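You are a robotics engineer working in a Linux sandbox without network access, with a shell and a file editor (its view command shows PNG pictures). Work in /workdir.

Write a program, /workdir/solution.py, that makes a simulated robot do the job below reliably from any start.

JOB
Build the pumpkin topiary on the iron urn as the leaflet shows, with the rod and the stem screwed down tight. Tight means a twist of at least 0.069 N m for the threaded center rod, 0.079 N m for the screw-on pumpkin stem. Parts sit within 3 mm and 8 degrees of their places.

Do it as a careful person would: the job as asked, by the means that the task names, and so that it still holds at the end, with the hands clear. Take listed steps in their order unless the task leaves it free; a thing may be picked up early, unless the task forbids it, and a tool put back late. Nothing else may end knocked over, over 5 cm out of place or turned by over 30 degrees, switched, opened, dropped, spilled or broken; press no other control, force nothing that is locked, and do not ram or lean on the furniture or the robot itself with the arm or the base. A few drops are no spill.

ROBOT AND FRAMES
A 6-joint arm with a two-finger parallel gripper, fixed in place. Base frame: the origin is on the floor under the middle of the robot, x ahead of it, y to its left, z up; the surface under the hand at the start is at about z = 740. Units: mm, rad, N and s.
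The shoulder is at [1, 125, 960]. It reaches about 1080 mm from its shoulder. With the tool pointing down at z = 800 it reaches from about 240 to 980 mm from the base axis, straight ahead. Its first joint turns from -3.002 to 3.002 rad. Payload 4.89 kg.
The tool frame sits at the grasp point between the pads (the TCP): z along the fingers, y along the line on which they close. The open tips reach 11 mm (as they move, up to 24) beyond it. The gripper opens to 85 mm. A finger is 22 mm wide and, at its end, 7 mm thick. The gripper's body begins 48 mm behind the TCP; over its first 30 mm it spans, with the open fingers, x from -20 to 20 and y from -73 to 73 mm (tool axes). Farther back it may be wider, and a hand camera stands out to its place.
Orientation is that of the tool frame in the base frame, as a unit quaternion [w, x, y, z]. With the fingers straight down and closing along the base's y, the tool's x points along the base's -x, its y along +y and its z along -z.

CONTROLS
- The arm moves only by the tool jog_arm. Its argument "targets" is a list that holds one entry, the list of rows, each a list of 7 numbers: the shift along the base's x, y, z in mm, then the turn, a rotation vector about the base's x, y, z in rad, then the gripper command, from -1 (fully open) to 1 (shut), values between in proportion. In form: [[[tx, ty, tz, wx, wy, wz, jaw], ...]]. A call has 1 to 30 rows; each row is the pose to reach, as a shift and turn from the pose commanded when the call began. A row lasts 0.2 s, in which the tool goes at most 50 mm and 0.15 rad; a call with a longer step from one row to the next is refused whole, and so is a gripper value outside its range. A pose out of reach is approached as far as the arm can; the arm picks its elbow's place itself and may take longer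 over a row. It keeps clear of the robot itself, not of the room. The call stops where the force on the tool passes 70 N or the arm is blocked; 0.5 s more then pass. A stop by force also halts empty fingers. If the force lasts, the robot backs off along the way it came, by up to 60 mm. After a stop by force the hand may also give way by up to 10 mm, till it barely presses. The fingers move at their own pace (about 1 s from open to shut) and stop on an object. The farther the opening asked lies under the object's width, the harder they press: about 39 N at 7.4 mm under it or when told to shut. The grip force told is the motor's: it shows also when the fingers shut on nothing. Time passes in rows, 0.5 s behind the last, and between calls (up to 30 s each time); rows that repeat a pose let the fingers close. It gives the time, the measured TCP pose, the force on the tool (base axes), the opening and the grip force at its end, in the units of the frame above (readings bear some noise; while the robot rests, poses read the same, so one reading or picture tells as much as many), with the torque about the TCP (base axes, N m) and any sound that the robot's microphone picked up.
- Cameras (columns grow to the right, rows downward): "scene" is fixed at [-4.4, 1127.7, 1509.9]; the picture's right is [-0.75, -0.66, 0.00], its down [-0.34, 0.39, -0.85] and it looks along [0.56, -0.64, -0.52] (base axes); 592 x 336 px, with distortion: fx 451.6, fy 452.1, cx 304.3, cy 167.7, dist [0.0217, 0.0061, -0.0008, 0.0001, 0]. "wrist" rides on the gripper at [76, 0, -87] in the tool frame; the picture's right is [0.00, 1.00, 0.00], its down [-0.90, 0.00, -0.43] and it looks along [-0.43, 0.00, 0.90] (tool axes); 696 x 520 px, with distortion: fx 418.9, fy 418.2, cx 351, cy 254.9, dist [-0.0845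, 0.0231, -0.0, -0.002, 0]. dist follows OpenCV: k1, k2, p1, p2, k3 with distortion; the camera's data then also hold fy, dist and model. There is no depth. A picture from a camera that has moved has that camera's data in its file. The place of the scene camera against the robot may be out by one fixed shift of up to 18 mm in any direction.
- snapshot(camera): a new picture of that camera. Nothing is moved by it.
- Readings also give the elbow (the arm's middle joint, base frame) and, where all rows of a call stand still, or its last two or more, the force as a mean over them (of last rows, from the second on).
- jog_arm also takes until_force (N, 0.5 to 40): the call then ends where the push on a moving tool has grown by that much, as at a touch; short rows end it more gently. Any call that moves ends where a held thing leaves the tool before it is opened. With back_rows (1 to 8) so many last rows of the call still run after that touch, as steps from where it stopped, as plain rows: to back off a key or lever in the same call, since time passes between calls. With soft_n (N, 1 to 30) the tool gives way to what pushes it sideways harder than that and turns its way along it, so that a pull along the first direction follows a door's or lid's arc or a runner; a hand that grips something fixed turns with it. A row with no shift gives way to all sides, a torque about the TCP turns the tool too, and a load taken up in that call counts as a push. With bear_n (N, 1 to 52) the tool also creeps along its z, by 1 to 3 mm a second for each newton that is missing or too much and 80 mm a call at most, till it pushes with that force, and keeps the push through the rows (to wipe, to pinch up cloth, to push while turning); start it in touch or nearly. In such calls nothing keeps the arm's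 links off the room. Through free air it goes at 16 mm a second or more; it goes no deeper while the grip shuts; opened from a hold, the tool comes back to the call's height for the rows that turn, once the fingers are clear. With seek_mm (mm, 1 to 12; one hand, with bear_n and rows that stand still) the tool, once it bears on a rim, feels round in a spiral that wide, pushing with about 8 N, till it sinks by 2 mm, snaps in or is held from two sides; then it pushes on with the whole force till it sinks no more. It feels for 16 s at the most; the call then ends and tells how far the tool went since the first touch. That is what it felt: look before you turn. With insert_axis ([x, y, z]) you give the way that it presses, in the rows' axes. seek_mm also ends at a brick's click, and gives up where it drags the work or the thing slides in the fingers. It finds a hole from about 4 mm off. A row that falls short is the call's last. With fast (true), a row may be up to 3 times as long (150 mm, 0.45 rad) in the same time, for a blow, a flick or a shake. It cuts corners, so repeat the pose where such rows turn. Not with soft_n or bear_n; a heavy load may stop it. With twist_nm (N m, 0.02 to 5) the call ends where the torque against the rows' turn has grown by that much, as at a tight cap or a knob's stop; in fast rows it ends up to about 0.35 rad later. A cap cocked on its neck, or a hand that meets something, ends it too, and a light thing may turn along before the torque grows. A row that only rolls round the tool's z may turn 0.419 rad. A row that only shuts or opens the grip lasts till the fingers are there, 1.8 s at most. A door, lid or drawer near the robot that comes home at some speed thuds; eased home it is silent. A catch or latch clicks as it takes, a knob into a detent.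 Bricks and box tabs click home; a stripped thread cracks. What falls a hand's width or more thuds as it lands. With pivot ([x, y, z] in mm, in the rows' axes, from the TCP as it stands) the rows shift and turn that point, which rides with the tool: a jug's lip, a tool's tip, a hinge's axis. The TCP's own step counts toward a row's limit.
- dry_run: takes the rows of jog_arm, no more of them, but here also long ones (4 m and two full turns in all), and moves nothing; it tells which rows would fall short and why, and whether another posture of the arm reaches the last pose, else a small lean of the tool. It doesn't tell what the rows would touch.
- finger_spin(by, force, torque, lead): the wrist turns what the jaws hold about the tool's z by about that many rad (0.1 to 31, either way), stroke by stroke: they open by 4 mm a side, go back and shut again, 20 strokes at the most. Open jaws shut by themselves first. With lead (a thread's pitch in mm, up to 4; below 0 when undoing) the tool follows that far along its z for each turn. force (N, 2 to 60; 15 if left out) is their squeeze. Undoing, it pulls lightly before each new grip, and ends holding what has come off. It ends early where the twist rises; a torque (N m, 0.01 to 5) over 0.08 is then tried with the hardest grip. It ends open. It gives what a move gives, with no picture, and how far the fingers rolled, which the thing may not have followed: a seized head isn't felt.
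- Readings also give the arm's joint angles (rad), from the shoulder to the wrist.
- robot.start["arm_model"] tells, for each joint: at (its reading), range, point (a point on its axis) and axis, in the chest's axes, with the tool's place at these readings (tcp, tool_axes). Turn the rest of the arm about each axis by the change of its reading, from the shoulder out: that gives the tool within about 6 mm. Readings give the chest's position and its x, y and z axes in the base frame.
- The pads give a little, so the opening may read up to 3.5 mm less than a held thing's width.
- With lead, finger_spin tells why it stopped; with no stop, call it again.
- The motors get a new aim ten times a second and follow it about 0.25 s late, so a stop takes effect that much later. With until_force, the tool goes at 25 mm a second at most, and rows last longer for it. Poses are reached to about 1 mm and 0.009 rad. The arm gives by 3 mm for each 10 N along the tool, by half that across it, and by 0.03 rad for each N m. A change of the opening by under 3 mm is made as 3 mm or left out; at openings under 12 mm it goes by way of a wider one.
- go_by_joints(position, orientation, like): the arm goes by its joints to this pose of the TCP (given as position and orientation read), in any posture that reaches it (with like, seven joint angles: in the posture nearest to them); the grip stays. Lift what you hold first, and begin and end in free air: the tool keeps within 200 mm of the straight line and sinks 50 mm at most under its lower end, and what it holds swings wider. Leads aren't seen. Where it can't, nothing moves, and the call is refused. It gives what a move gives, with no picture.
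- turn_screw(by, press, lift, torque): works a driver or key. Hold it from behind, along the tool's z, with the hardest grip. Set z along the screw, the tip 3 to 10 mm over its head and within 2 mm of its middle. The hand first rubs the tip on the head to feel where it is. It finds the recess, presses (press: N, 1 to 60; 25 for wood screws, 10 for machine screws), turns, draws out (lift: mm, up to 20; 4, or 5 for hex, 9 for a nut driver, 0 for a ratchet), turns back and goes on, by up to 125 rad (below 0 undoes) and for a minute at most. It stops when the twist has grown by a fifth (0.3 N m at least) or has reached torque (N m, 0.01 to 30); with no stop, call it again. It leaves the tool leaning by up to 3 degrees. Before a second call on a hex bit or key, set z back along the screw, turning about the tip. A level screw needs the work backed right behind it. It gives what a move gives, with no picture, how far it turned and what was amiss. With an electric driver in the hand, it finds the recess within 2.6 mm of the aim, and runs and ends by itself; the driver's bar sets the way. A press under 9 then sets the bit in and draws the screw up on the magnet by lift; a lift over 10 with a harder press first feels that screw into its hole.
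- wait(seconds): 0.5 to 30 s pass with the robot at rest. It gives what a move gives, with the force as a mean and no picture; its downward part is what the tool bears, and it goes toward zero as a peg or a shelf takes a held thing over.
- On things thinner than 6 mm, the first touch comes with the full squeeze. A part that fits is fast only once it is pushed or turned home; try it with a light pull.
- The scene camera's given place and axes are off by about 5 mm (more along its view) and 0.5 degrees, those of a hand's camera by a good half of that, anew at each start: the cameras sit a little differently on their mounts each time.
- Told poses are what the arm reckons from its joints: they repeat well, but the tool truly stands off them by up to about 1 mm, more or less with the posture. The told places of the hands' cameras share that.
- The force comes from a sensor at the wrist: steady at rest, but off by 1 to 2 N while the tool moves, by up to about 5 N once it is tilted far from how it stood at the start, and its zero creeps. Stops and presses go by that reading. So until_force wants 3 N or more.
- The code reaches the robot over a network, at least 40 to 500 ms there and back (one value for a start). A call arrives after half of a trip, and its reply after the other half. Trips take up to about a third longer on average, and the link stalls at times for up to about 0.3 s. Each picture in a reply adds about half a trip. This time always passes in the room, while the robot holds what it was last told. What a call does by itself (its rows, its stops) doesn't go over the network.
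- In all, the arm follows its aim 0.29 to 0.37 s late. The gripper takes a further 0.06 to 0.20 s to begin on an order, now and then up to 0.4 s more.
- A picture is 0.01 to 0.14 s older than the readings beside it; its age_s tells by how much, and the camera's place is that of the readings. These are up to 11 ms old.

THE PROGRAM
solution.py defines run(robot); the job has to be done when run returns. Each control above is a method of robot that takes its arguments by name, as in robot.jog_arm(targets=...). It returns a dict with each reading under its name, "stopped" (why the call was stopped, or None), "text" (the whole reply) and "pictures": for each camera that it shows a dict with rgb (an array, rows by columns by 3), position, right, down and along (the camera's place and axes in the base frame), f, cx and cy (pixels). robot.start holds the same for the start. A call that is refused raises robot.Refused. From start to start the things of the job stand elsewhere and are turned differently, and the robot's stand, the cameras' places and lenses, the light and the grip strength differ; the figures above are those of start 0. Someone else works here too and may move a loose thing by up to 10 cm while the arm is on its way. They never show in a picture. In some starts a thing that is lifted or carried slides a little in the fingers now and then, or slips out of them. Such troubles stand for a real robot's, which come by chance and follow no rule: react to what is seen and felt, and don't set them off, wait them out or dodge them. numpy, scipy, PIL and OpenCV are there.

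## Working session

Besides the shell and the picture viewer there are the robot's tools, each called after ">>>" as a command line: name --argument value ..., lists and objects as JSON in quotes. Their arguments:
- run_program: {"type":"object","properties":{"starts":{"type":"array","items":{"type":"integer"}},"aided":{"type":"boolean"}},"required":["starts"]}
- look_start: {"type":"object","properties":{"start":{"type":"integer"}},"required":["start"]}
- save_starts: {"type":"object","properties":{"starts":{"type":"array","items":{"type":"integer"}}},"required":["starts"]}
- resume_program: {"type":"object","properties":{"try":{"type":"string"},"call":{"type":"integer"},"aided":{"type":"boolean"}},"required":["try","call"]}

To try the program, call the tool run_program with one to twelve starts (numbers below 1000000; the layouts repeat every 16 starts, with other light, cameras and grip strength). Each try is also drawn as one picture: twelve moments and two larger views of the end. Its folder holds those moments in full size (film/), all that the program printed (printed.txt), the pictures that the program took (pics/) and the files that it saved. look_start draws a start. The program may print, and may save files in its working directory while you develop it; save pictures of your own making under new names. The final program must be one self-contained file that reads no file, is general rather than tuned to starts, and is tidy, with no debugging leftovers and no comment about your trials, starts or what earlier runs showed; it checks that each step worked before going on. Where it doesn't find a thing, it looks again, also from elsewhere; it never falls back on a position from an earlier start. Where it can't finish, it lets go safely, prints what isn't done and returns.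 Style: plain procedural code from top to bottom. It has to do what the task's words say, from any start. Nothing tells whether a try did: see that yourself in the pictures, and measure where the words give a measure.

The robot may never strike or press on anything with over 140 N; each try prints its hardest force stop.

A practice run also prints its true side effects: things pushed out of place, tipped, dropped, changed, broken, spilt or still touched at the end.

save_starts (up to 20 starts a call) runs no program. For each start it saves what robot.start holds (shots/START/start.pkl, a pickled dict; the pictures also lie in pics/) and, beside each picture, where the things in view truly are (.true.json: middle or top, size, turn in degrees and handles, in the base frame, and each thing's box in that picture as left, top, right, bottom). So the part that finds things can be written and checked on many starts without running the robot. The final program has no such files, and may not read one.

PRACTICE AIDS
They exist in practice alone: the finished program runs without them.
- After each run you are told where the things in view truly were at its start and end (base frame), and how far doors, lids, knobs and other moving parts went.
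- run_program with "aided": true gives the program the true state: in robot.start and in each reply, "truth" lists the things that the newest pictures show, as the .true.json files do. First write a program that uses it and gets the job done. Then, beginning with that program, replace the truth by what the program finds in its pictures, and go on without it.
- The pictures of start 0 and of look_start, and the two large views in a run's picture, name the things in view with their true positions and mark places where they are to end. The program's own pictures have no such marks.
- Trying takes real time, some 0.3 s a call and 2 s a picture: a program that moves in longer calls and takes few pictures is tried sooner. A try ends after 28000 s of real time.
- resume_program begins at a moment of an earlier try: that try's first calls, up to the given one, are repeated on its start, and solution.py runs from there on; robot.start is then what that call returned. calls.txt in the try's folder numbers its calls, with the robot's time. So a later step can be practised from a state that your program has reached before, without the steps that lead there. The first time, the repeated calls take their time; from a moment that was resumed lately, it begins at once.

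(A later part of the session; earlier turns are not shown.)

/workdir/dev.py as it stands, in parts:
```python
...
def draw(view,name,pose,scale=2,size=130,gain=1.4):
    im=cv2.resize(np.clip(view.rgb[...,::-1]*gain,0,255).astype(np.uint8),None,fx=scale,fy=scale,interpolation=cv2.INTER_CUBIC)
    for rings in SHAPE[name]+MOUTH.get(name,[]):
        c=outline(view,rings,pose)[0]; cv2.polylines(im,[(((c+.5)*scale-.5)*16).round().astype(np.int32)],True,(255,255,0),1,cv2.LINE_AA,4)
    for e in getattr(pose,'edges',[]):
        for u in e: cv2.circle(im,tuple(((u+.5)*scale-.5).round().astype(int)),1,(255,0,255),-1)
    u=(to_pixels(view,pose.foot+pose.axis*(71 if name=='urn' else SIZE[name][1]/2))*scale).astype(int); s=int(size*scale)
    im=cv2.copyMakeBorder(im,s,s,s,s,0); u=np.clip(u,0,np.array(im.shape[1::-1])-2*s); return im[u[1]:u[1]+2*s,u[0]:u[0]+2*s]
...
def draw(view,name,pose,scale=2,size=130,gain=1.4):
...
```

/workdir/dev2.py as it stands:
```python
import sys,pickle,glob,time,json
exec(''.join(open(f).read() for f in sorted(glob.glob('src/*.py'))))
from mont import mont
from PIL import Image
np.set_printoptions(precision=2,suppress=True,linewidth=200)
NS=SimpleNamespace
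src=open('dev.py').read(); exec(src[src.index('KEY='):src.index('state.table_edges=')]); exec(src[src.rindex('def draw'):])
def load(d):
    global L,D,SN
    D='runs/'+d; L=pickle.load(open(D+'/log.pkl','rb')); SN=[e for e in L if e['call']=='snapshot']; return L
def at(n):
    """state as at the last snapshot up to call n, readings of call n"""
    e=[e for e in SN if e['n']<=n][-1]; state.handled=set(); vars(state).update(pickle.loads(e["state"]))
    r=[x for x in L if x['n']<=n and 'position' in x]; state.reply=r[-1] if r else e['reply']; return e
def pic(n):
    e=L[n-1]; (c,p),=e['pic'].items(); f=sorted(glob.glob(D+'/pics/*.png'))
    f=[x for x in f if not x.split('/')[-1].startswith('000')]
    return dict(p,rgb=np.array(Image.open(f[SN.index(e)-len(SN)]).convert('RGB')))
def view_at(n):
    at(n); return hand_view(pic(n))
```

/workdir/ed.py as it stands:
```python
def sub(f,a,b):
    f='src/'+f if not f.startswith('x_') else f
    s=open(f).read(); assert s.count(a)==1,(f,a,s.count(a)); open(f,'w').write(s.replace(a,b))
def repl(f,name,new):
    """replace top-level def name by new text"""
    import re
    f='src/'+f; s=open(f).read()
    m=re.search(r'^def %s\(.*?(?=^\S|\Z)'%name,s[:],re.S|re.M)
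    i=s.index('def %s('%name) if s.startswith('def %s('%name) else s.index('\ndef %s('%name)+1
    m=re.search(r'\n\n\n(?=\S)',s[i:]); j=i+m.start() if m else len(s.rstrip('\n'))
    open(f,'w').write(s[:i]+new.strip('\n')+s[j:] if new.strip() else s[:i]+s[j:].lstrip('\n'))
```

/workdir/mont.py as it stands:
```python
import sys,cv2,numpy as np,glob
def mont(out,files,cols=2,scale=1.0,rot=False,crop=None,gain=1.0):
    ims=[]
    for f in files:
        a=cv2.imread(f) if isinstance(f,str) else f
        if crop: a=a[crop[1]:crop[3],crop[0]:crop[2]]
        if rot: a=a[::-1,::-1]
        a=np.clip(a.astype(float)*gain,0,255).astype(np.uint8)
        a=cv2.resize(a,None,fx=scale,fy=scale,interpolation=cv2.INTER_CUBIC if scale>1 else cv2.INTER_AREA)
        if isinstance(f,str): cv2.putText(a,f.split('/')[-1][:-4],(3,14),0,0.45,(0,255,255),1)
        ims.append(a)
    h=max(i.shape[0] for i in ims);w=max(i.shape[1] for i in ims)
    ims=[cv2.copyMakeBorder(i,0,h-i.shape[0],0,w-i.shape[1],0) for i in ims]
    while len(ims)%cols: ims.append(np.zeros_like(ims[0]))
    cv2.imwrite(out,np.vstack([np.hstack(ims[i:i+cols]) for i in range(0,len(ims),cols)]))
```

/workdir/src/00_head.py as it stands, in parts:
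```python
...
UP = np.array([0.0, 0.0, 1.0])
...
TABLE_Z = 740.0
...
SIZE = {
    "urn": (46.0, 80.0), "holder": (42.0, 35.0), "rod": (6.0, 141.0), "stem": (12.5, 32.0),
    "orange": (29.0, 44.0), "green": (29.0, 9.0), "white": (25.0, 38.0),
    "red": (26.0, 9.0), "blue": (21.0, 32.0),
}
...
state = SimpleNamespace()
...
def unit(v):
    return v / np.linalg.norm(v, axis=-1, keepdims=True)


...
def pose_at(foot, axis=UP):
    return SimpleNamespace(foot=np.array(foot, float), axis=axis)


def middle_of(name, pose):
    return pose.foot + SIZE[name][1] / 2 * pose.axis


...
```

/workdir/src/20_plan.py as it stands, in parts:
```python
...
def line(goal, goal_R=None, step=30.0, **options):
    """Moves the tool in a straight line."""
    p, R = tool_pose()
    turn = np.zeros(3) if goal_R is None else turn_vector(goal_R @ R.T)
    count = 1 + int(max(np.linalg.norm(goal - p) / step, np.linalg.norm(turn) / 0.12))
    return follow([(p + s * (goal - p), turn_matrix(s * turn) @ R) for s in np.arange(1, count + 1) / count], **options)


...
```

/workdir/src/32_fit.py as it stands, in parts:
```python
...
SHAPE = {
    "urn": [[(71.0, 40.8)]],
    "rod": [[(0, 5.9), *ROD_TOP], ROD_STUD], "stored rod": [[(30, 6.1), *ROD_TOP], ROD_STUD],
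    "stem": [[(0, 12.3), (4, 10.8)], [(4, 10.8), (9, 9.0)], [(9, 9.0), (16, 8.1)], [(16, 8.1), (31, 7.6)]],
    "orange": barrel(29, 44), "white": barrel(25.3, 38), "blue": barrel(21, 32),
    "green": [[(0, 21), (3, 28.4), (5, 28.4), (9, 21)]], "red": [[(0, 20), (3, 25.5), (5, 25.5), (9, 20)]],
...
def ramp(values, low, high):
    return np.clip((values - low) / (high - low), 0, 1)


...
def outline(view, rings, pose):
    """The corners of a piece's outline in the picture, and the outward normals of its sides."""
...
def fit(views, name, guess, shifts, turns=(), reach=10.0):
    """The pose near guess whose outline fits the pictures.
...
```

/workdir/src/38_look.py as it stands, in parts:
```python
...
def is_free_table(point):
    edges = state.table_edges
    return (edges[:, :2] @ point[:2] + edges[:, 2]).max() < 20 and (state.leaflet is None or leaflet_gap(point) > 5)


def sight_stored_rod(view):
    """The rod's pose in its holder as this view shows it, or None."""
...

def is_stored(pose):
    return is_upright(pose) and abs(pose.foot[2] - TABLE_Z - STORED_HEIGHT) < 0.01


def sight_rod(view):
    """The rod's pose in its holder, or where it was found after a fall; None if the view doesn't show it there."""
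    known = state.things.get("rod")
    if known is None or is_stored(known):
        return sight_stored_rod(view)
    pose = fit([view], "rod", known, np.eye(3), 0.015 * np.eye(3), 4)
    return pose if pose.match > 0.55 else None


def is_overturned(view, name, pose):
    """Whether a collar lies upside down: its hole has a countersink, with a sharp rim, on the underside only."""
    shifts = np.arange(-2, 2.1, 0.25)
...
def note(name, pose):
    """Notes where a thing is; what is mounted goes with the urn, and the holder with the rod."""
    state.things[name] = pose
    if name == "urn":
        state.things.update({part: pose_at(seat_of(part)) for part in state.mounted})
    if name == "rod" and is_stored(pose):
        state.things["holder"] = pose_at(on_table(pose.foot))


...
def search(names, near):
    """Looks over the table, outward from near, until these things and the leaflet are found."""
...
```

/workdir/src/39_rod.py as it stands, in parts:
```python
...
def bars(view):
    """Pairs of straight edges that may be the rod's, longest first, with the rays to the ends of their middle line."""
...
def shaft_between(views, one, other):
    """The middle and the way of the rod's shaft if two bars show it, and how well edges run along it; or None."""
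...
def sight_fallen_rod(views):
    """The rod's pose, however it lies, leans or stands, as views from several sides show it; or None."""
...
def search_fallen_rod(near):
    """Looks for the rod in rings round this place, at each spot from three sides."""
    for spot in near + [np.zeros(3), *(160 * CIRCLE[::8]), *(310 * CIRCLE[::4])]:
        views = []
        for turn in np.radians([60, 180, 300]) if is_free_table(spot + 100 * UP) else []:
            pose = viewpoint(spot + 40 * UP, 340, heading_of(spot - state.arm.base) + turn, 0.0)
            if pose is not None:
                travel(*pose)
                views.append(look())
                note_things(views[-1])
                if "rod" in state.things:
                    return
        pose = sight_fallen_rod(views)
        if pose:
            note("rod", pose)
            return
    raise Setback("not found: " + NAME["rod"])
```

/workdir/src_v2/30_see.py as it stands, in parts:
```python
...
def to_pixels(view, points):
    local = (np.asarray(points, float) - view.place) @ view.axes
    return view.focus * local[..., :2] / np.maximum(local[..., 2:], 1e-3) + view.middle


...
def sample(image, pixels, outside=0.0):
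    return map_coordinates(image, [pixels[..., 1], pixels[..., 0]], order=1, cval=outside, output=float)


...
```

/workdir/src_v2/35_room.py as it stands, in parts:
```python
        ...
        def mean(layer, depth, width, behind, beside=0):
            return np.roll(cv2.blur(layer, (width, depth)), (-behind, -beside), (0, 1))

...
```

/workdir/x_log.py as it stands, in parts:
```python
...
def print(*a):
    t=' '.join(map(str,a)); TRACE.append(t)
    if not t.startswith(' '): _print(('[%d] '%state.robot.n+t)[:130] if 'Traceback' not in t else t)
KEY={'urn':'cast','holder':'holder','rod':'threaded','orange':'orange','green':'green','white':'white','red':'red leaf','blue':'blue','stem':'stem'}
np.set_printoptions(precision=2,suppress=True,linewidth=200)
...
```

```bash
cd /workdir && cat > t_tr.py <<'E'
import sys,re,glob
for d in sorted(glob.glob('runs/%s_*'%sys.argv[1])):
    if len(sys.argv)>2 and d.split('start')[1] not in sys.argv[2:]: continue
    out=[]
    for l in open(d+'/trace.txt'):
        n=re.search(r'\[(\d+)\]',l); n=n and n.group(1)
        if 'DROP' in l: out.append('\n DROP '+l.split()[1]+' '+l.split('] ',1)[1].strip().replace('.0',''))
        elif 'sight_fallen_rod' in l or 'sight_again' in l:
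            m=re.search(r"\(([\d.]+)\), '(?:err (\[.*\]) tilt)?",l)
            out.append(('F' if 'fallen' in l else 'a')+n+(':%.2f%s'%(float(m.group(1)),[round(float(x)) for x in (m.group(2) or '[]')[1:-1].split()]) if m else ':-').replace(' ',''))
        elif ' take (' in l: out.append('take' + ('+' if 'True' in l else '-')+re.search(r"'(h.*?)'",l).group(1).replace(' ',''))
        elif 'put_down h' in l: out.append('put')
        elif 'pull_clear' in l: out.append('PULL')
        elif ' search (' in l: out.append('S'+n)
        elif l.startswith('setback') and 'reach' not in l: out.append('!!'+l[9:45].strip())
    print('==',d[5:],' '.join(out))
E
python3 t_tr.py 033
```

```text
== 033_start55 S4 a21:0.94[-1,1,0] take+h-150t0 
 DROP rod ([775, 200, 845], 0, 'from urn 128') F43:0.69[0,-1,-24] a46:0.71[2,1,-23] take+h-152t0 
 DROP rod ([663, 208, 882], 0, 'from urn 19') F70:0.67[0,0,-10] a73:0.63[-1,1,-9] take+h-36t0 
 DROP rod ([746, 203, 810], 0, 'from urn 99') F96:0.75[0,0,-16] a99:0.83[-3,1,-15] take+h-21t0 
 DROP rod ([785, 186, 781], 90, 'from urn 138') F122:0.75[-2,2,6] a125:0.89[-2,0,7] put PULL F149:0.86[-3,0,0] a152:0.83[-3,0,-1] take+h-90t41 
 DROP rod ([739, 119, 746], 90, 'from urn 121') F175:- F185:0.66[-4,-7,-11] a188:0.73[-5,-7,-11] take+h-113t0 put F207:0.80[-1,-1,1] a212:0.60[0,-1,1] take+h14t41 
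 DROP rod ([742, 174, 746], 90, 'from urn 98') F236:0.86[-1,1,-6] a239:0.89[-2,2,-6] put PULL F263:0.86[-3,0,1] a266:0.86[-3,1,0] take+h-91t41 
 DROP rod ([645, 38, 746], 90, 'from urn 159') F291:0.82[-1,-2,-5] a294:0.79[-3,-3,-5] take+h-94t0 !!stopped on the way (stopped in row 1 F312:0.83[0,-3,0] a316:0.70[0,-3,0] take+h162t0 put F336:0.93[-2,1,3] F347:0.73[-1,1,3] a347:- take-h-120t41 a350:0.71[1,-1,2] !!the center rod is not between the pa F367:0.87[1,2,10] a367:- take-h-120t41 a370:0.56[1,0,9] take+h-123t46
== 033_start56 S13 a30:1.00[0,0,0] take-h-158t-42 a33:0.98[-1,0,0] take+h-170t0 
 DROP rod ([615, 255, 746], 90, 'from urn 88') F54:0.86[-4,0,-2] a59:0.82[-3,0,-2] take+h72t50 
 DROP rod ([704, 438, 746], 90, 'from urn 212') F83:0.76[-2,-3,3] a86:0.75[-1,-2,3] take+h-71t41 put F114:0.83[0,-3,5] a118:0.84[0,-4,4] take+h150t41
== 033_start57 S6 a23:0.98[0,0,0] take+h-105t10 
 DROP rod ([805, 447, 751], 86, 'from urn 114') F50:0.77[0,-3,-11] a53:0.80[0,-3,-11] take+h-68t0 put F72:0.83[1,0,0] a75:0.69[1,-1,0] take+h-135t41 put F102:0.79[0,0,0] a105:0.71[0,-1,0] take+h-165t0 put F122:0.72[-11,0,3] a125:0.67[-10,-2,3] take+h-165t0 put F144:0.90[-1,2,4] a147:0.67[0,0,3] take+h-150t41
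== 033_start58 S4 a22:0.98[-1,0,0] take+h-140t0 
 DROP rod ([656, 180, 764], 108, 'from urn 342') F43:0.81[-1,1,2] a46:0.80[0,-1,1] !!the center rod did not come up F63:0.77[-1,0,1] a66:0.79[-1,-1,0] take+h-122t0 put F84:0.87[-2,1,11] a87:0.82[-1,0,11] take+h-0t41 
 DROP rod ([830, 481, 746], 90, 'from urn 119') F111:0.77[-4,-1,6] a114:0.89[-3,0,6] put PULL F138:0.80[-3,-1,3] a141:0.84[-4,0,2] take+h-76t41 
 DROP rod ([775, 393, 746], 90, 'from urn 137') F164:0.74[1,1,-7] F176:0.76[0,1,-9] a176:- take-h-69t0 a179:0.61[1,3,-8] take+h-66t0 put F199:0.92[0,0,1] a202:0.84[0,1,0] take+h-76t41 
 DROP rod ([730, 309, 766], 110, 'from urn 208') F225:0.68[-1,-5,5] a228:0.72[-2,-5,4] take+h-117t0 put F248:0.80[-1,-1,3] F260:0.82[-1,-1,3] a260:- take-h-45t41 a263:0.87[-3,-1,2] take+h-45t41 
 DROP rod ([692, 257, 845], 12, 'from urn 261') put F291:0.75[-3,5,-1] a294:0.83[-4,6,-1] take+h-87t41 
 DROP rod ([746, 319, 763], 76, 'from urn 200') F317:0.68[0,-2,1] a320:0.82[-2,-1,0] put PULL F343:0.78[-1,-1,0] a347:0.84[-1,-2,0] take+h150t41 
 DROP rod ([815, 417, 746], 90, 'from urn 140') F371:0.78[-3,0,5] F383:0.93[-2,0,3] a383:- take-h-112t0 F395:0.93[-2,0,4] a395:- take-h-112t0 F407:0.81[0,0,-7] a407:- take-h-112t0 F419:0.93[-2,0,3] a419:- take-h-112t0 F431:0.93[-2,0,4] a431:- take-h-112t0 F443:0.93[-2,0,4] a443:- take-h-112t0 a446:0.56[-1,-1,3] take+h-112t0 put F465:0.80[-1,0,-6] a468:0.78[-1,-2,-6] take+h-75t35 
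 DROP rod ([569, 274, 746], 90, 'from urn 284') F491:0.81[3,4,-3] a494:0.65[4,3,-3] put PULL F516:0.81[0,-2,4] a519:0.74[-2,-2,3] take+h-46t41
== 033_start59 S12 a29:0.96[0,-1,0] take+h-150t0 
 DROP rod ([817, 431, 746], 90, 'from urn 112') F51:0.68[-3,-1,4] a54:0.72[-2,0,3] take+h-64t41 put F81:0.84[2,1,8] a85:0.73[2,-2,8] take+h-164t46
== 033_start60 S3 a22:0.98[1,0,0] take-h125t0 a25:0.95[0,0,0] take+h125t0 
 DROP rod ([236, -759, 845], 0, 'from urn 172') F47:0.93[2,0,1] a50:1.00[1,0,0] take+h-137t0 
 DROP rod ([297, -590, 746], 90, 'from urn 172') F73:- F82:- F92:0.66[-4,-1,-3] a95:0.59[-4,-1,-3] take+h-161t0 put F115:0.71[1,1,-10] a118:0.86[0,0,-10] take+h-135t41 
 DROP rod ([276, -814, 764], 108, 'from urn 157') F142:0.63[0,0,-3] a145:0.56[0,0,-3] take+h143t0 put F166:0.85[1,0,12] a169:0.78[0,0,12] take+h-135t46 
 DROP rod ([310, -760, 769], 102, 'from urn 101') F193:0.72[1,0,7] a196:0.92[0,1,7] put PULL F220:0.77[2,0,5] a225:0.82[2,1,4] take+h-75t41 
 DROP rod ([300, -724, 768], 101, 'from urn 104') F250:0.74[-1,-1,8] F262:0.84[1,1,11] a262:- take-h27t20 F274:0.87[0,0,12] a274:- take-h26t20 F286:0.86[0,0,11] a286:- take-h26t20 a290:0.71[0,0,11] take+h26t10 put F310:0.81[-1,0,0] a315:0.66[-1,0,0] take+h-75t41 
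 DROP rod ([298, -765, 746], 90, 'from urn 114') F340:0.89[-6,5,-5] a343:0.86[-6,6,-5] put PULL F365:0.78[0,-1,1] a368:0.83[-1,-3,1] take+h120t46 
 DROP rod ([227, -755, 845], 0, 'from urn 180') a388:0.78[-5,2,-30] !!the hand met something on its way do a396:0.78[-6,2,-30] !!the hand met something on its way do a404:0.81[-13,4,-30] take-h-15t0 a407:0.85[-12,4,-30] !!the hand met something on its way do
```

```bash
cd /workdir && cat > /tmp/a.py <<'E'
exec(open('dev2.py').read())
def trio(n): return [e['n'] for e in SN if n-8<e['n']<=n and 'search_fallen_rod' in e['stack']][-3:]
ims=[]
for d,n in (('033_start55',43),('033_start55',96),('033_start58',84),('033_start60',166)):
    load(d); vs=[view_at(k) for k in trio(n)]; p=sight_fallen_rod(vs); print(trio(n),[v.place.round() for v in vs],middle_of('rod',p),p.axis,p.match)
    for v in vs:
        q=pose_at(p.foot,p.axis); ims.append(draw(v,'rod',q,scale=1.7,size=110,gain=1.2))
mont('v/a.png',[ims[i] for i in (0,3,6,9,1,4,7,10,2,5,8,11)],4)
E
python3 /tmp/a.py
```

```text
[37, 40, 43] [array([ 730.,  302., 1100.]), array([ 624.,  174., 1101.]), array([ 786.,  146., 1100.])] [774.83 199.22 820.9 ] [ 0.01 -0.02  1.  ] 0.6918826117280971
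[90, 93, 96] [array([ 702.,  303., 1101.]), array([ 595.,  177., 1100.]), array([ 759.,  147., 1099.])] [745.84 202.75 794.11] [0. 0. 1.] 0.7479619565217391
[78, 81, 84] [array([ 335.,  493., 1103.]), array([ 305.,  322., 1103.]), array([ 469.,  384., 1103.])] [399.39 400.51 757.24] [-1.    0.    0.02] 0.866632381759278
[160, 163, 166] [array([ 191., -665., 1110.]), array([ 107., -514., 1110.]), array([  19., -662., 1110.])] [  86.04 -635.14  758.06] [ 0.7   0.71 -0.03] 0.850069320657556
```

View /workdir/v/a.png

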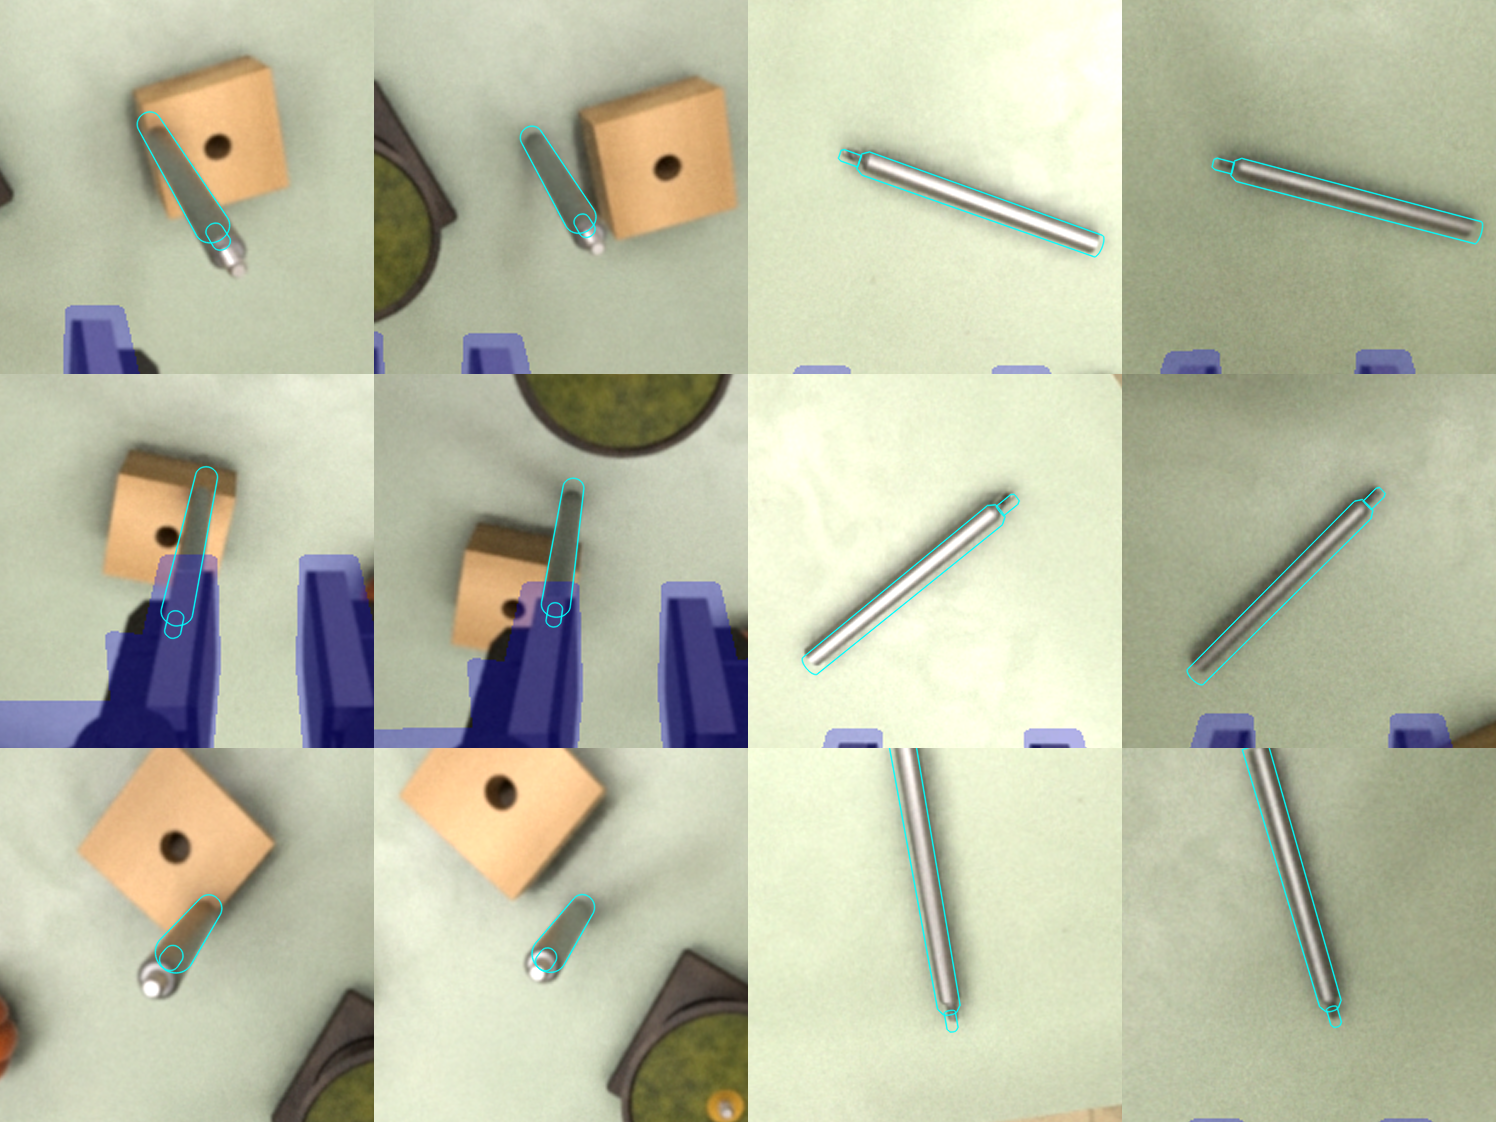

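```bash
cd /workdir && cat > /tmp/e.py <<'E'
from ed import *
repl('38_look.py','is_stored','')
repl('38_look.py','sight_rod','''
def sight_rod(view):
    """The rod's pose in its holder, or where it was found after a fall; None if the view doesn't show it there."""
    if "rod" not in state.handled:
        return sight_stored_rod(view)
    if "rod" in state.things:
        pose = fit([view], "rod", state.things["rod"], np.eye(3)[:2], reach=4)
        if pose.match > 0.4:
            return pose
    return None
''')
sub('38_look.py','name == "rod" and is_stored(pose):','name == "rod" and name not in state.handled:')
repl('39_rod.py','sight_fallen_rod','''
def fit_shaft(views, shaft):
    """The rod's poses that fit a shaft: either way round, or if it is steep, top up at several heights."""
    up = shaft.way * np.copysign(1, shaft.way[2])
    if up[2] > 0.7:
        name, guesses = "stored rod", [pose_at(shaft.middle - back * up, up) for back in range(34, 95, 10)]
    else:
        name, guesses = "rod", [pose_at(shaft.middle - 64 * axis, axis) for axis in (up, -up)]
    return [fit(views, name, guess, 8 * np.eye(3), 0.1 * np.eye(3), 6) for guess in guesses]


def settled(pose):
    """The rod's pose brought to rest on the table, if it is about that low: its shine blurs its height."""
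    middle, axis = middle_of("rod", pose), pose.axis if abs(pose.axis[2]) > 0.08 else unit(pose.axis * [1, 1, 0])
    radius, length = SIZE["rod"]
    gap = middle[2] - abs(axis[2]) * length / 2 - np.linalg.norm(axis[:2]) * radius - TABLE_Z
    return pose_at(middle - axis * length / 2 - gap * UP, axis) if gap < (3 if abs(axis[2]) > 0.7 else 15) else pose


def sight_fallen_rod(views):
    """The rod's pose, however it lies, leans or stands, as views from several sides show it; or None."""
    found = [bars(view)[:12] for view in views]
    shafts = [shaft_between(views, one, other) for some, more in combinations(found, 2) for one in some for other in more]
    shafts = [shaft for shaft in shafts if shaft and shaft.score > 0.4 and -15 < shaft.middle[2] - TABLE_Z < 160]
    poses = [pose for shaft in sorted(shafts, key=lambda shaft: -shaft.score)[:2] if is_free_table(shaft.middle)
             for pose in fit_shaft(views, shaft) if pose.match > 0.6]
    return settled(max(poses, key=lambda pose: pose.match)) if poses else None
''')
sub('39_rod.py','''                if "rod" in state.things:
                    return
''','')
E
PYTHONPATH=. python3 /tmp/e.py
cat > t_rod.py <<'E'
exec(open('dev2.py').read())
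from multiprocessing import Pool
def job(d):
    load(d[5:]); out=[]; R=[e for e in SN if 'search_fallen_rod' in e['stack']]; G=[]
    for e in R:
        if G and len(G[-1])<3 and e['n']-G[-1][-1]<6: G[-1].append(e['n'])
        else: G.append([e['n']])
    for ns in G:
        t=[t for n in ns for t in L[n-1]['truth'] if 'threaded' in t['name']]
        vs=[view_at(n) for n in ns]; t0=time.time(); p=sight_fallen_rod(vs); t0=time.time()-t0
        if not t: out.append('%d:(%s)'%(ns[-1],p)); continue
        t=t[0]
        if p is None: out.append('%d:NONE(t%d)'%(ns[-1],t['tilt'])); continue
        e=middle_of('rod',p)-t['centre']; dt=np.degrees(np.arccos(p.axis[2]))-t['tilt']
        out.append('%d:t%d%s%+.0f'%(ns[-1],t['tilt'],str(e.round().astype(int).tolist()).replace(' ',''),dt) if np.abs(e).max()>4.5 or abs(dt)>4 else '.')
    return d[5:]+' '+' '.join(out)
with Pool(6) as P: print('\n'.join(P.map(job,sorted(glob.glob(sys.argv[1])))))
E
nproc; time python3 t_rod.py 'runs/033_*'
```

```text
2
033_start55 43:t0[0,0,-30]+1 . . 122:t90[-2,2,7]+3 . 175:NONE(t90) 185:t90[-4,-7,0]+0 . . . . 312:t90[0,-3,6]+5 . . .
033_start56 . . .
033_start57 50:t86[0,-3,-5]+4 . . 122:t90[-11,0,0]+0 .
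033_start58 . . . . . . . . 225:t110[-1,-5,-7]-9 . . 291:t90[-3,5,0]+0 . . . . . 407:t90[0,0,6]-5 . . . 465:t90[-1,0,7]-6 491:t90[3,4,6]+5 .
033_start59 . .
033_start60 . 73:NONE(t90) 82:NONE(t90) 92:t90[-4,-1,8]-6 . . . 193:t102[1,0,-5]+3 . 250:t101[-1,-1,8]-2 262:t101[1,1,11]+0 274:t101[0,0,12]+0 286:t101[0,0,11]+0 . 340:t90[-6,5,0]+0 . 385:NONE(t0)
real	0m22.852s
user	0m40.945s
sys	0m0.660s
```

```bash
cd /workdir && cat > /tmp/e.py <<'E'
from ed import *
repl('39_rod.py','fit_shaft','''
def fit_shaft(views, shaft):
    """The rod's poses that fit a shaft: either way round, or if it is steep, top up at several heights."""
    up = shaft.way * np.copysign(1, shaft.way[2])
    starts = [(up, back) for back in range(34, 105, 10)] if up[2] > 0.7 else [(up, 64), (-up, 64)]
    return [fit(views, "rod", pose_at(shaft.middle - back * axis, axis), 8 * np.eye(3), 0.1 * np.eye(3), 6)
            for axis, back in starts]
''')
sub('39_rod.py','> 0.08 else','> 0.13 else')
E
PYTHONPATH=. python3 /tmp/e.py; python3 t_rod.py 'runs/033_*'
cat > /tmp/a.py <<'E'
exec(open('dev2.py').read())
def trio(n): return [e['n'] for e in SN if n-8<e['n']<=n and 'search_fallen_rod' in e['stack']][-3:]
ims=[]
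for d,n in (('033_start55',175),('033_start57',122),('033_start60',73),('033_start60',82),('033_start60',340)):
    load(d); vs=[view_at(k) for k in trio(n)]; p=sight_fallen_rod(vs)
    for v in vs:
        im=np.clip(v.rgb[...,::-1]*1.2,0,255).astype(np.uint8).copy()
        for b in bars(v)[:12]: u=to_pixels(v,v.place+b.rays*100).round().astype(int); cv2.line(im,tuple(u[0]),tuple(u[1]),(0,0,255),1)
        if p:
            for r in SHAPE['rod']: cv2.polylines(im,[outline(v,r,p)[0].round().astype(np.int32)],True,(255,255,0),1)
        ims.append(im)
mont('v/a.png',ims,3,0.72)
E
python3 /tmp/a.py
```

```text
033_start55 . . . 122:t90[-2,2,7]+3 . 175:NONE(t90) 185:t90[-4,-7,0]+0 . . . . . . . .
033_start56 . . .
033_start57 50:t86[0,-3,-5]+4 . . 122:t90[-11,0,0]+0 .
033_start58 . . . . . . . . 225:t110[-1,-5,-7]-9 . . 291:t90[-3,5,0]+0 . . . . . . . . . . . .
033_start59 . .
033_start60 . 73:NONE(t90) 82:NONE(t90) . . . . 193:t102[1,0,-5]+3 . 250:t101[-1,-1,8]-2 262:t101[1,1,11]+0 274:t101[0,0,12]+0 286:t101[0,0,11]+0 . 340:t90[-6,5,0]+0 . 385:NONE(t0)
```

View /workdir/v/a.png

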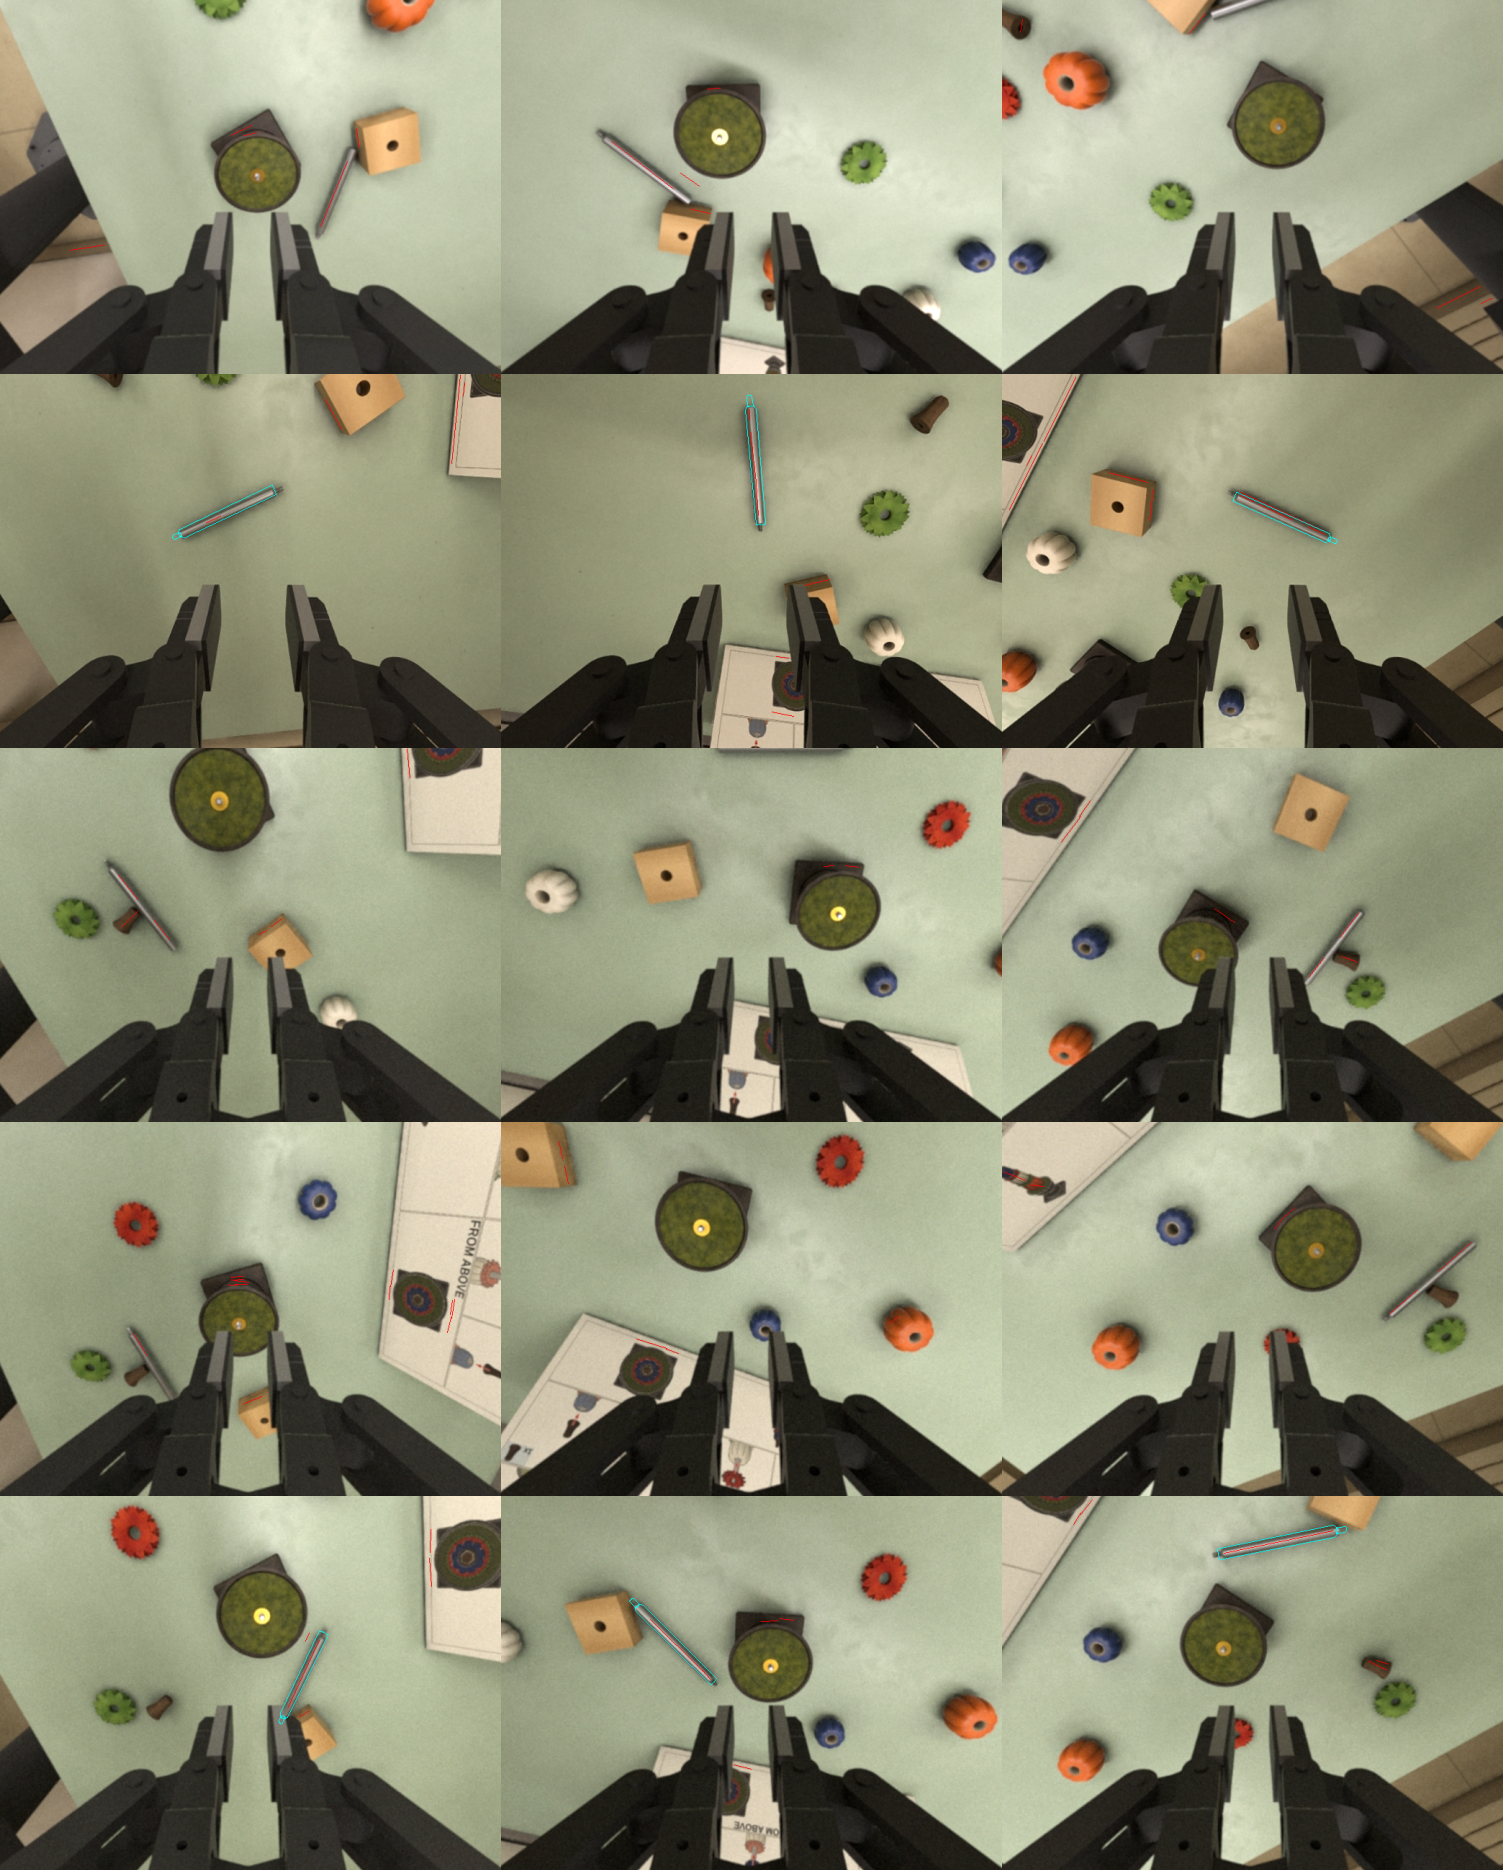

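```bash
cd /workdir && cat > /tmp/a.py <<'E'
exec(open('dev2.py').read())
from multiprocessing import Pool
def prof(views,points,way,outer,inner):
    profile = np.zeros(len(points))
    for view in views:
        across = unit(np.cross(way, points - view.place))
        pixels = to_pixels(view, points + np.multiply.outer([[-outer, outer], [-inner, inner]], across))
        beside, within = np.stack([sample(channel, pixels, np.nan) for channel in (view.light, 2 * view.red, 2 * view.blue)], -1)
        edged = ramp(np.linalg.norm(beside - within, axis=-1), 0.04, 0.2).min(0)
        profile += np.nan_to_num(edged - 0.5) * (sample(view.hidden.view(np.uint8), pixels).max((0, 1)) < 0.5)
    return profile/len(views)
def job(d):
    load(d[5:]); out=[]; R=[e for e in SN if 'search_fallen_rod' in e['stack']]; G=[]
    for e in R:
        if G and len(G[-1])<3 and e['n']-G[-1][-1]<6: G[-1].append(e['n'])
        else: G.append([e['n']])
    for ns in G:
        t=[t for n in ns for t in L[n-1]['truth'] if 'threaded' in t['name']]
        if not t or t[0]['tilt']<45: continue
        t=t[0]; views=[view_at(n) for n in ns]
        found = [bars(view)[:12] for view in views]
        shafts = [shaft_between(views, one, other) for some, more in combinations(found, 2) for one in some for other in more]
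        shafts = [shaft for shaft in shafts if shaft and shaft.score > 0.4 and -15 < shaft.middle[2] - TABLE_Z < 160]
        if not shafts: out.append('NONE'); continue
        s=max(shafts,key=lambda s:s.score); e=s.middle-t['centre']; ax=s.way*np.sign(-e@s.way); 
        st=[prof(views,s.middle+np.arange(67,75)[:,None]*a,a,6,0).mean() for a in (ax,-ax)]
        out.append('%d t%d z%+.0f al%+.0f dt%+.0f s%.2f stud %.2f %.2f'%(ns[-1],t['tilt'],e[2]+6.5*ax[2],e@ax+6.5,np.degrees(np.arccos(ax[2]))-t['tilt'],s.score,*st))
    return d[5:]+'\n '+' | '.join(out)
with Pool(2) as P: print('\n'.join(P.map(job,sorted(glob.glob('runs/033*')))))
E
python3 /tmp/a.py
```

```text
033_start55
 122 t90 z-2 al-1 dt+4 s0.68 stud 0.16 -0.43 | 149 t90 z+1 al-1 dt-0 s0.89 stud 0.50 -0.49 | 175 t90 z-22 al-5 dt+54 s0.42 stud 0.23 0.00 | 185 t90 z-3 al+6 dt-1 s0.57 stud 0.22 -0.01 | 207 t90 z-2 al+2 dt+1 s0.88 stud 0.50 -0.36 | 236 t90 z-2 al+1 dt-0 s0.76 stud 0.50 -0.18 | 263 t90 z+2 al-2 dt-0 s0.90 stud 0.49 -0.49 | 291 t90 z-1 al+1 dt-2 s0.50 stud 0.03 -0.36 | 312 t90 z+0 al+6 dt+7 s0.87 stud 0.12 -0.01 | 336 t90 z+1 al+0 dt-1 s0.90 stud 0.45 -0.44 | 347 t90 z-2 al-1 dt-6 s0.89 stud 0.50 -0.30 | 367 t90 z-2 al+3 dt-2 s0.86 stud 0.36 -0.10
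033_start56
 54 t90 z+2 al+1 dt-3 s0.93 stud 0.50 -0.50 | 83 t90 z-1 al-1 dt-5 s0.86 stud 0.33 -0.45 | 114 t90 z+3 al+2 dt-1 s0.89 stud 0.45 -0.37
033_start57
 50 t86 z-7 al-1 dt+5 s0.76 stud 0.45 -0.47 | 72 t90 z-1 al+5 dt+2 s0.86 stud 0.10 -0.07 | 102 t90 z-6 al+0 dt+5 s0.88 stud 0.41 -0.49 | 122 t90 z+2 al-3 dt-8 s0.88 stud 0.42 -0.47 | 144 t90 z-3 al+0 dt-4 s0.88 stud 0.50 -0.40
033_start58
 43 t108 z+2 al-2 dt+0 s0.52 stud 0.33 -0.10 | 63 t110 z-7 al+4 dt-9 s0.79 stud 0.14 0.48 | 84 t90 z+3 al+2 dt+1 s0.90 stud 0.50 -0.47 | 111 t90 z-2 al-3 dt+2 s0.81 stud -0.03 -0.48 | 138 t90 z+0 al+1 dt+0 s0.88 stud 0.50 -0.40 | 164 t90 z-2 al-0 dt+0 s0.75 stud 0.33 -0.44 | 176 t90 z-2 al+2 dt-3 s0.86 stud 0.50 -0.34 | 199 t90 z+0 al+4 dt+0 s0.90 stud 0.40 -0.24 | 225 t110 z+2 al-2 dt-6 s0.75 stud 0.08 -0.06 | 248 t90 z+2 al-1 dt-3 s0.89 stud 0.48 -0.45 | 260 t90 z-1 al+4 dt+1 s0.87 stud 0.34 -0.22 | 291 t90 z-1 al+6 dt-1 s0.84 stud 0.18 0.14 | 317 t76 z-3 al+1 dt+5 s0.71 stud 0.42 -0.33 | 343 t90 z-2 al+1 dt+2 s0.91 stud 0.34 -0.44 | 371 t90 z+0 al-2 dt+1 s0.89 stud 0.33 -0.47 | 383 t90 z+2 al+0 dt+0 s0.96 stud 0.49 -0.48 | 395 t90 z+2 al+1 dt+2 s0.94 stud 0.50 -0.48 | 407 t90 z+0 al+0 dt-4 s0.93 stud 0.50 -0.36 | 419 t90 z+4 al+0 dt-1 s0.95 stud 0.50 -0.49 | 431 t90 z+3 al+1 dt+1 s0.96 stud 0.48 -0.46 | 443 t90 z+3 al+1 dt-0 s0.94 stud 0.49 -0.45 | 465 t90 z-0 al+1 dt-0 s0.89 stud 0.49 -0.38 | 491 t90 z+7 al+2 dt+9 s0.56 stud 0.31 -0.10 | 516 t90 z-1 al+2 dt+3 s0.88 stud 0.45 -0.35
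033_start59
 51 t90 z+1 al+1 dt+2 s0.88 stud 0.49 -0.37 | 81 t90 z-2 al+2 dt+2 s0.88 stud 0.15 -0.29
033_start60
 73 t90 z-7 al-159 dt-36 s0.42 stud -0.29 -0.15 | NONE | 92 t90 z-0 al+5 dt-2 s0.85 stud 0.07 -0.22 | 115 t90 z-3 al+2 dt-0 s0.86 stud 0.48 -0.39 | 142 t108 z-7 al+3 dt-5 s0.73 stud 0.33 -0.40 | 166 t90 z-1 al+2 dt+1 s0.87 stud 0.47 -0.43 | 193 t102 z+4 al-3 dt-0 s0.75 stud 0.48 -0.46 | 220 t90 z+7 al+4 dt+0 s0.88 stud -0.03 -0.39 | 250 t101 z+3 al-3 dt-1 s0.76 stud 0.33 -0.47 | 262 t101 z+1 al+0 dt+2 s0.75 stud 0.40 -0.38 | 274 t101 z+2 al-0 dt+2 s0.71 stud 0.49 -0.41 | 286 t101 z+1 al-1 dt+1 s0.76 stud 0.44 -0.44 | 310 t90 z-2 al+2 dt+2 s0.88 stud 0.49 -0.42 | 340 t90 z-5 al+6 dt+5 s0.78 stud 0.33 -0.08 | 365 t90 z+1 al+3 dt+2 s0.92 stud 0.45 -0.41
```

```bash
cd /workdir && cat > /tmp/e.py <<'E'
from ed import *
repl('39_rod.py','fit_shaft','')
repl('39_rod.py','shaft_between','''
def bar_profile(views, points, axis, outer, inner):
    """For each point of a line, whether the views show an edge on both sides, between these radii: from -0.5 to 0.5."""
    profile = np.zeros(len(points))
    for view in views:
        across = unit(np.cross(axis, points - view.place))
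        pixels = to_pixels(view, points + np.multiply.outer([[-outer, outer], [-inner, inner]], across))
        beside, within = np.stack([sample(channel, pixels, np.nan) for channel in (view.light, view.red, view.blue)], -1)
        edged = ramp(np.linalg.norm((beside - within) * [1, 2, 2], axis=-1), 0.04, 0.17).min(0)
        profile += np.nan_to_num(edged - 0.5) * (sample(view.hidden.view(np.uint8), pixels).max((0, 1)) < 0.5)
    return profile / len(views)


def rods_between(views, one, other):
    """The rod's poses, either way round, if these bars of two views both show it; each with its match."""
    normals = [unit(np.cross(*bar.rays)) for bar in (one, other)]
    way, ray = np.cross(*normals), one.rays.mean(0)
    if np.linalg.norm(way) < 0.12:
        return []
    way, point = unit(way), one.place + ray * ((other.place - one.place) @ normals[1]) / (ray @ normals[1])
    if np.linalg.norm(point - one.middle) > 90:
        return []
    poses = []
    for axis in (way, -way):
        points = point + np.arange(-180, 181)[:, None] * axis
        shaft = np.correlate(bar_profile(views, points, axis, 8, 4.5), np.repeat([-1, 1, -1, 0], [20, 128, 20, 12]))
        stud = np.correlate(bar_profile(views, points, axis, 6, 0), np.repeat([-1, 0, 2, 0, -1], [17, 133, 10, 3, 17]))
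        pose = pose_at(points[20 + np.argmax(shaft + stud)], axis)
        pose.match = (shaft + stud).max() / 111
        poses.append(pose)
    return poses
''')
repl('39_rod.py','sight_fallen_rod','''
def sight_fallen_rod(views):
    """The rod's pose, however it lies, leans or stands, as views from several sides show it; or None."""
    found = [bars(view)[:12] for view in views]
    poses = [pose for some, more in combinations(found, 2) for one in some for other in more
             for pose in rods_between(views, one, other)
             if pose.axis[2] > -0.7 and -10 < middle_of("rod", pose)[2] - TABLE_Z < 160 and is_free_table(middle_of("rod", pose))]
    best = max(poses, key=lambda pose: pose.match, default=None)
    if best is None or best.match < THR:
        return None
    alike = [pose for pose in poses if pose.match > best.match - 0.1 and pose.axis @ best.axis > 0.97]
    r = settled(pose_at(np.mean([pose.foot for pose in alike], 0), unit(np.sum([pose.axis for pose in alike], 0))))
    r.match=best.match; r.other=max([p.match for p in poses if p.axis@best.axis<0],default=0)
    return r
THR=0.3
''')
E
PYTHONPATH=. python3 /tmp/e.py; sed -i "s/'%d:t%d%s%+.0f'%(ns\[-1\],t\['tilt'\],str(e.round().astype(int).tolist()).replace(' ',''),dt) if np.abs(e).max()>4.5 or abs(dt)>4 else '.')/('%d:t%d%s%+.0f'%(ns[-1],t['tilt'],str(e.round().astype(int).tolist()).replace(' ',''),dt) if np.abs(e).max()>4.5 or abs(dt)>4 else 't%d'%t['tilt'])+':%.0f,%.0f'%(p.match*100,p.other*100))/; s/Pool(6)/Pool(2)/" t_rod.py; time python3 t_rod.py 'runs/033_*'
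```

```text
033_start55 43:t0[-1,0,-9]+3:45,11 70:t0[0,-1,-17]+1:60,0 t0:54,20 t90:59,53 t90:90,80 175:NONE(t90) t90:52,47 t90:92,85 t90:82,72 t90:90,79 t90:49,47 t90:89,85 t90:89,79 t90:90,81 t90:83,75
033_start56 t90:95,83 t90:83,76 t90:91,82
033_start57 50:t86[0,-2,-5]+4:70,62 t90:88,84 t90:89,84 t90:88,80 t90:91,84
033_start58 t108:46,43 63:t110[2,5,1]-38:76,75 t90:91,84 t90:71,65 t90:92,84 t90:68,59 t90:80,70 t90:93,84 225:t110[-1,-5,-3]-6:73,71 t90:90,79 t90:89,80 t90:84,80 t76:70,66 t90:92,83 t90:88,78 t90:97,81 t90:95,82 t90:94,80 t90:96,81 t90:97,81 t90:96,81 t90:92,83 t90:54,49 t90:89,80
033_start59 t90:91,83 t90:90,85
033_start60 47:t0[1,0,-19]+0:46,0 73:NONE(t90) 82:NONE(t90) t90:83,80 t90:90,83 142:t108[1,0,-1]-4:68,59 t90:91,82 193:t102[0,2,-12]-3:67,57 t90:86,78 250:t101[-2,-2,-8]+1:62,50 262:t101[1,0,-6]+2:65,55 274:t101[1,0,-8]+1:62,54 286:t101[0,0,-8]+0:66,57 t90:90,83 t90:68,66 t90:91,84 385:NONE(t0)
real	0m11.434s
user	0m19.627s
sys	0m0.267s
```

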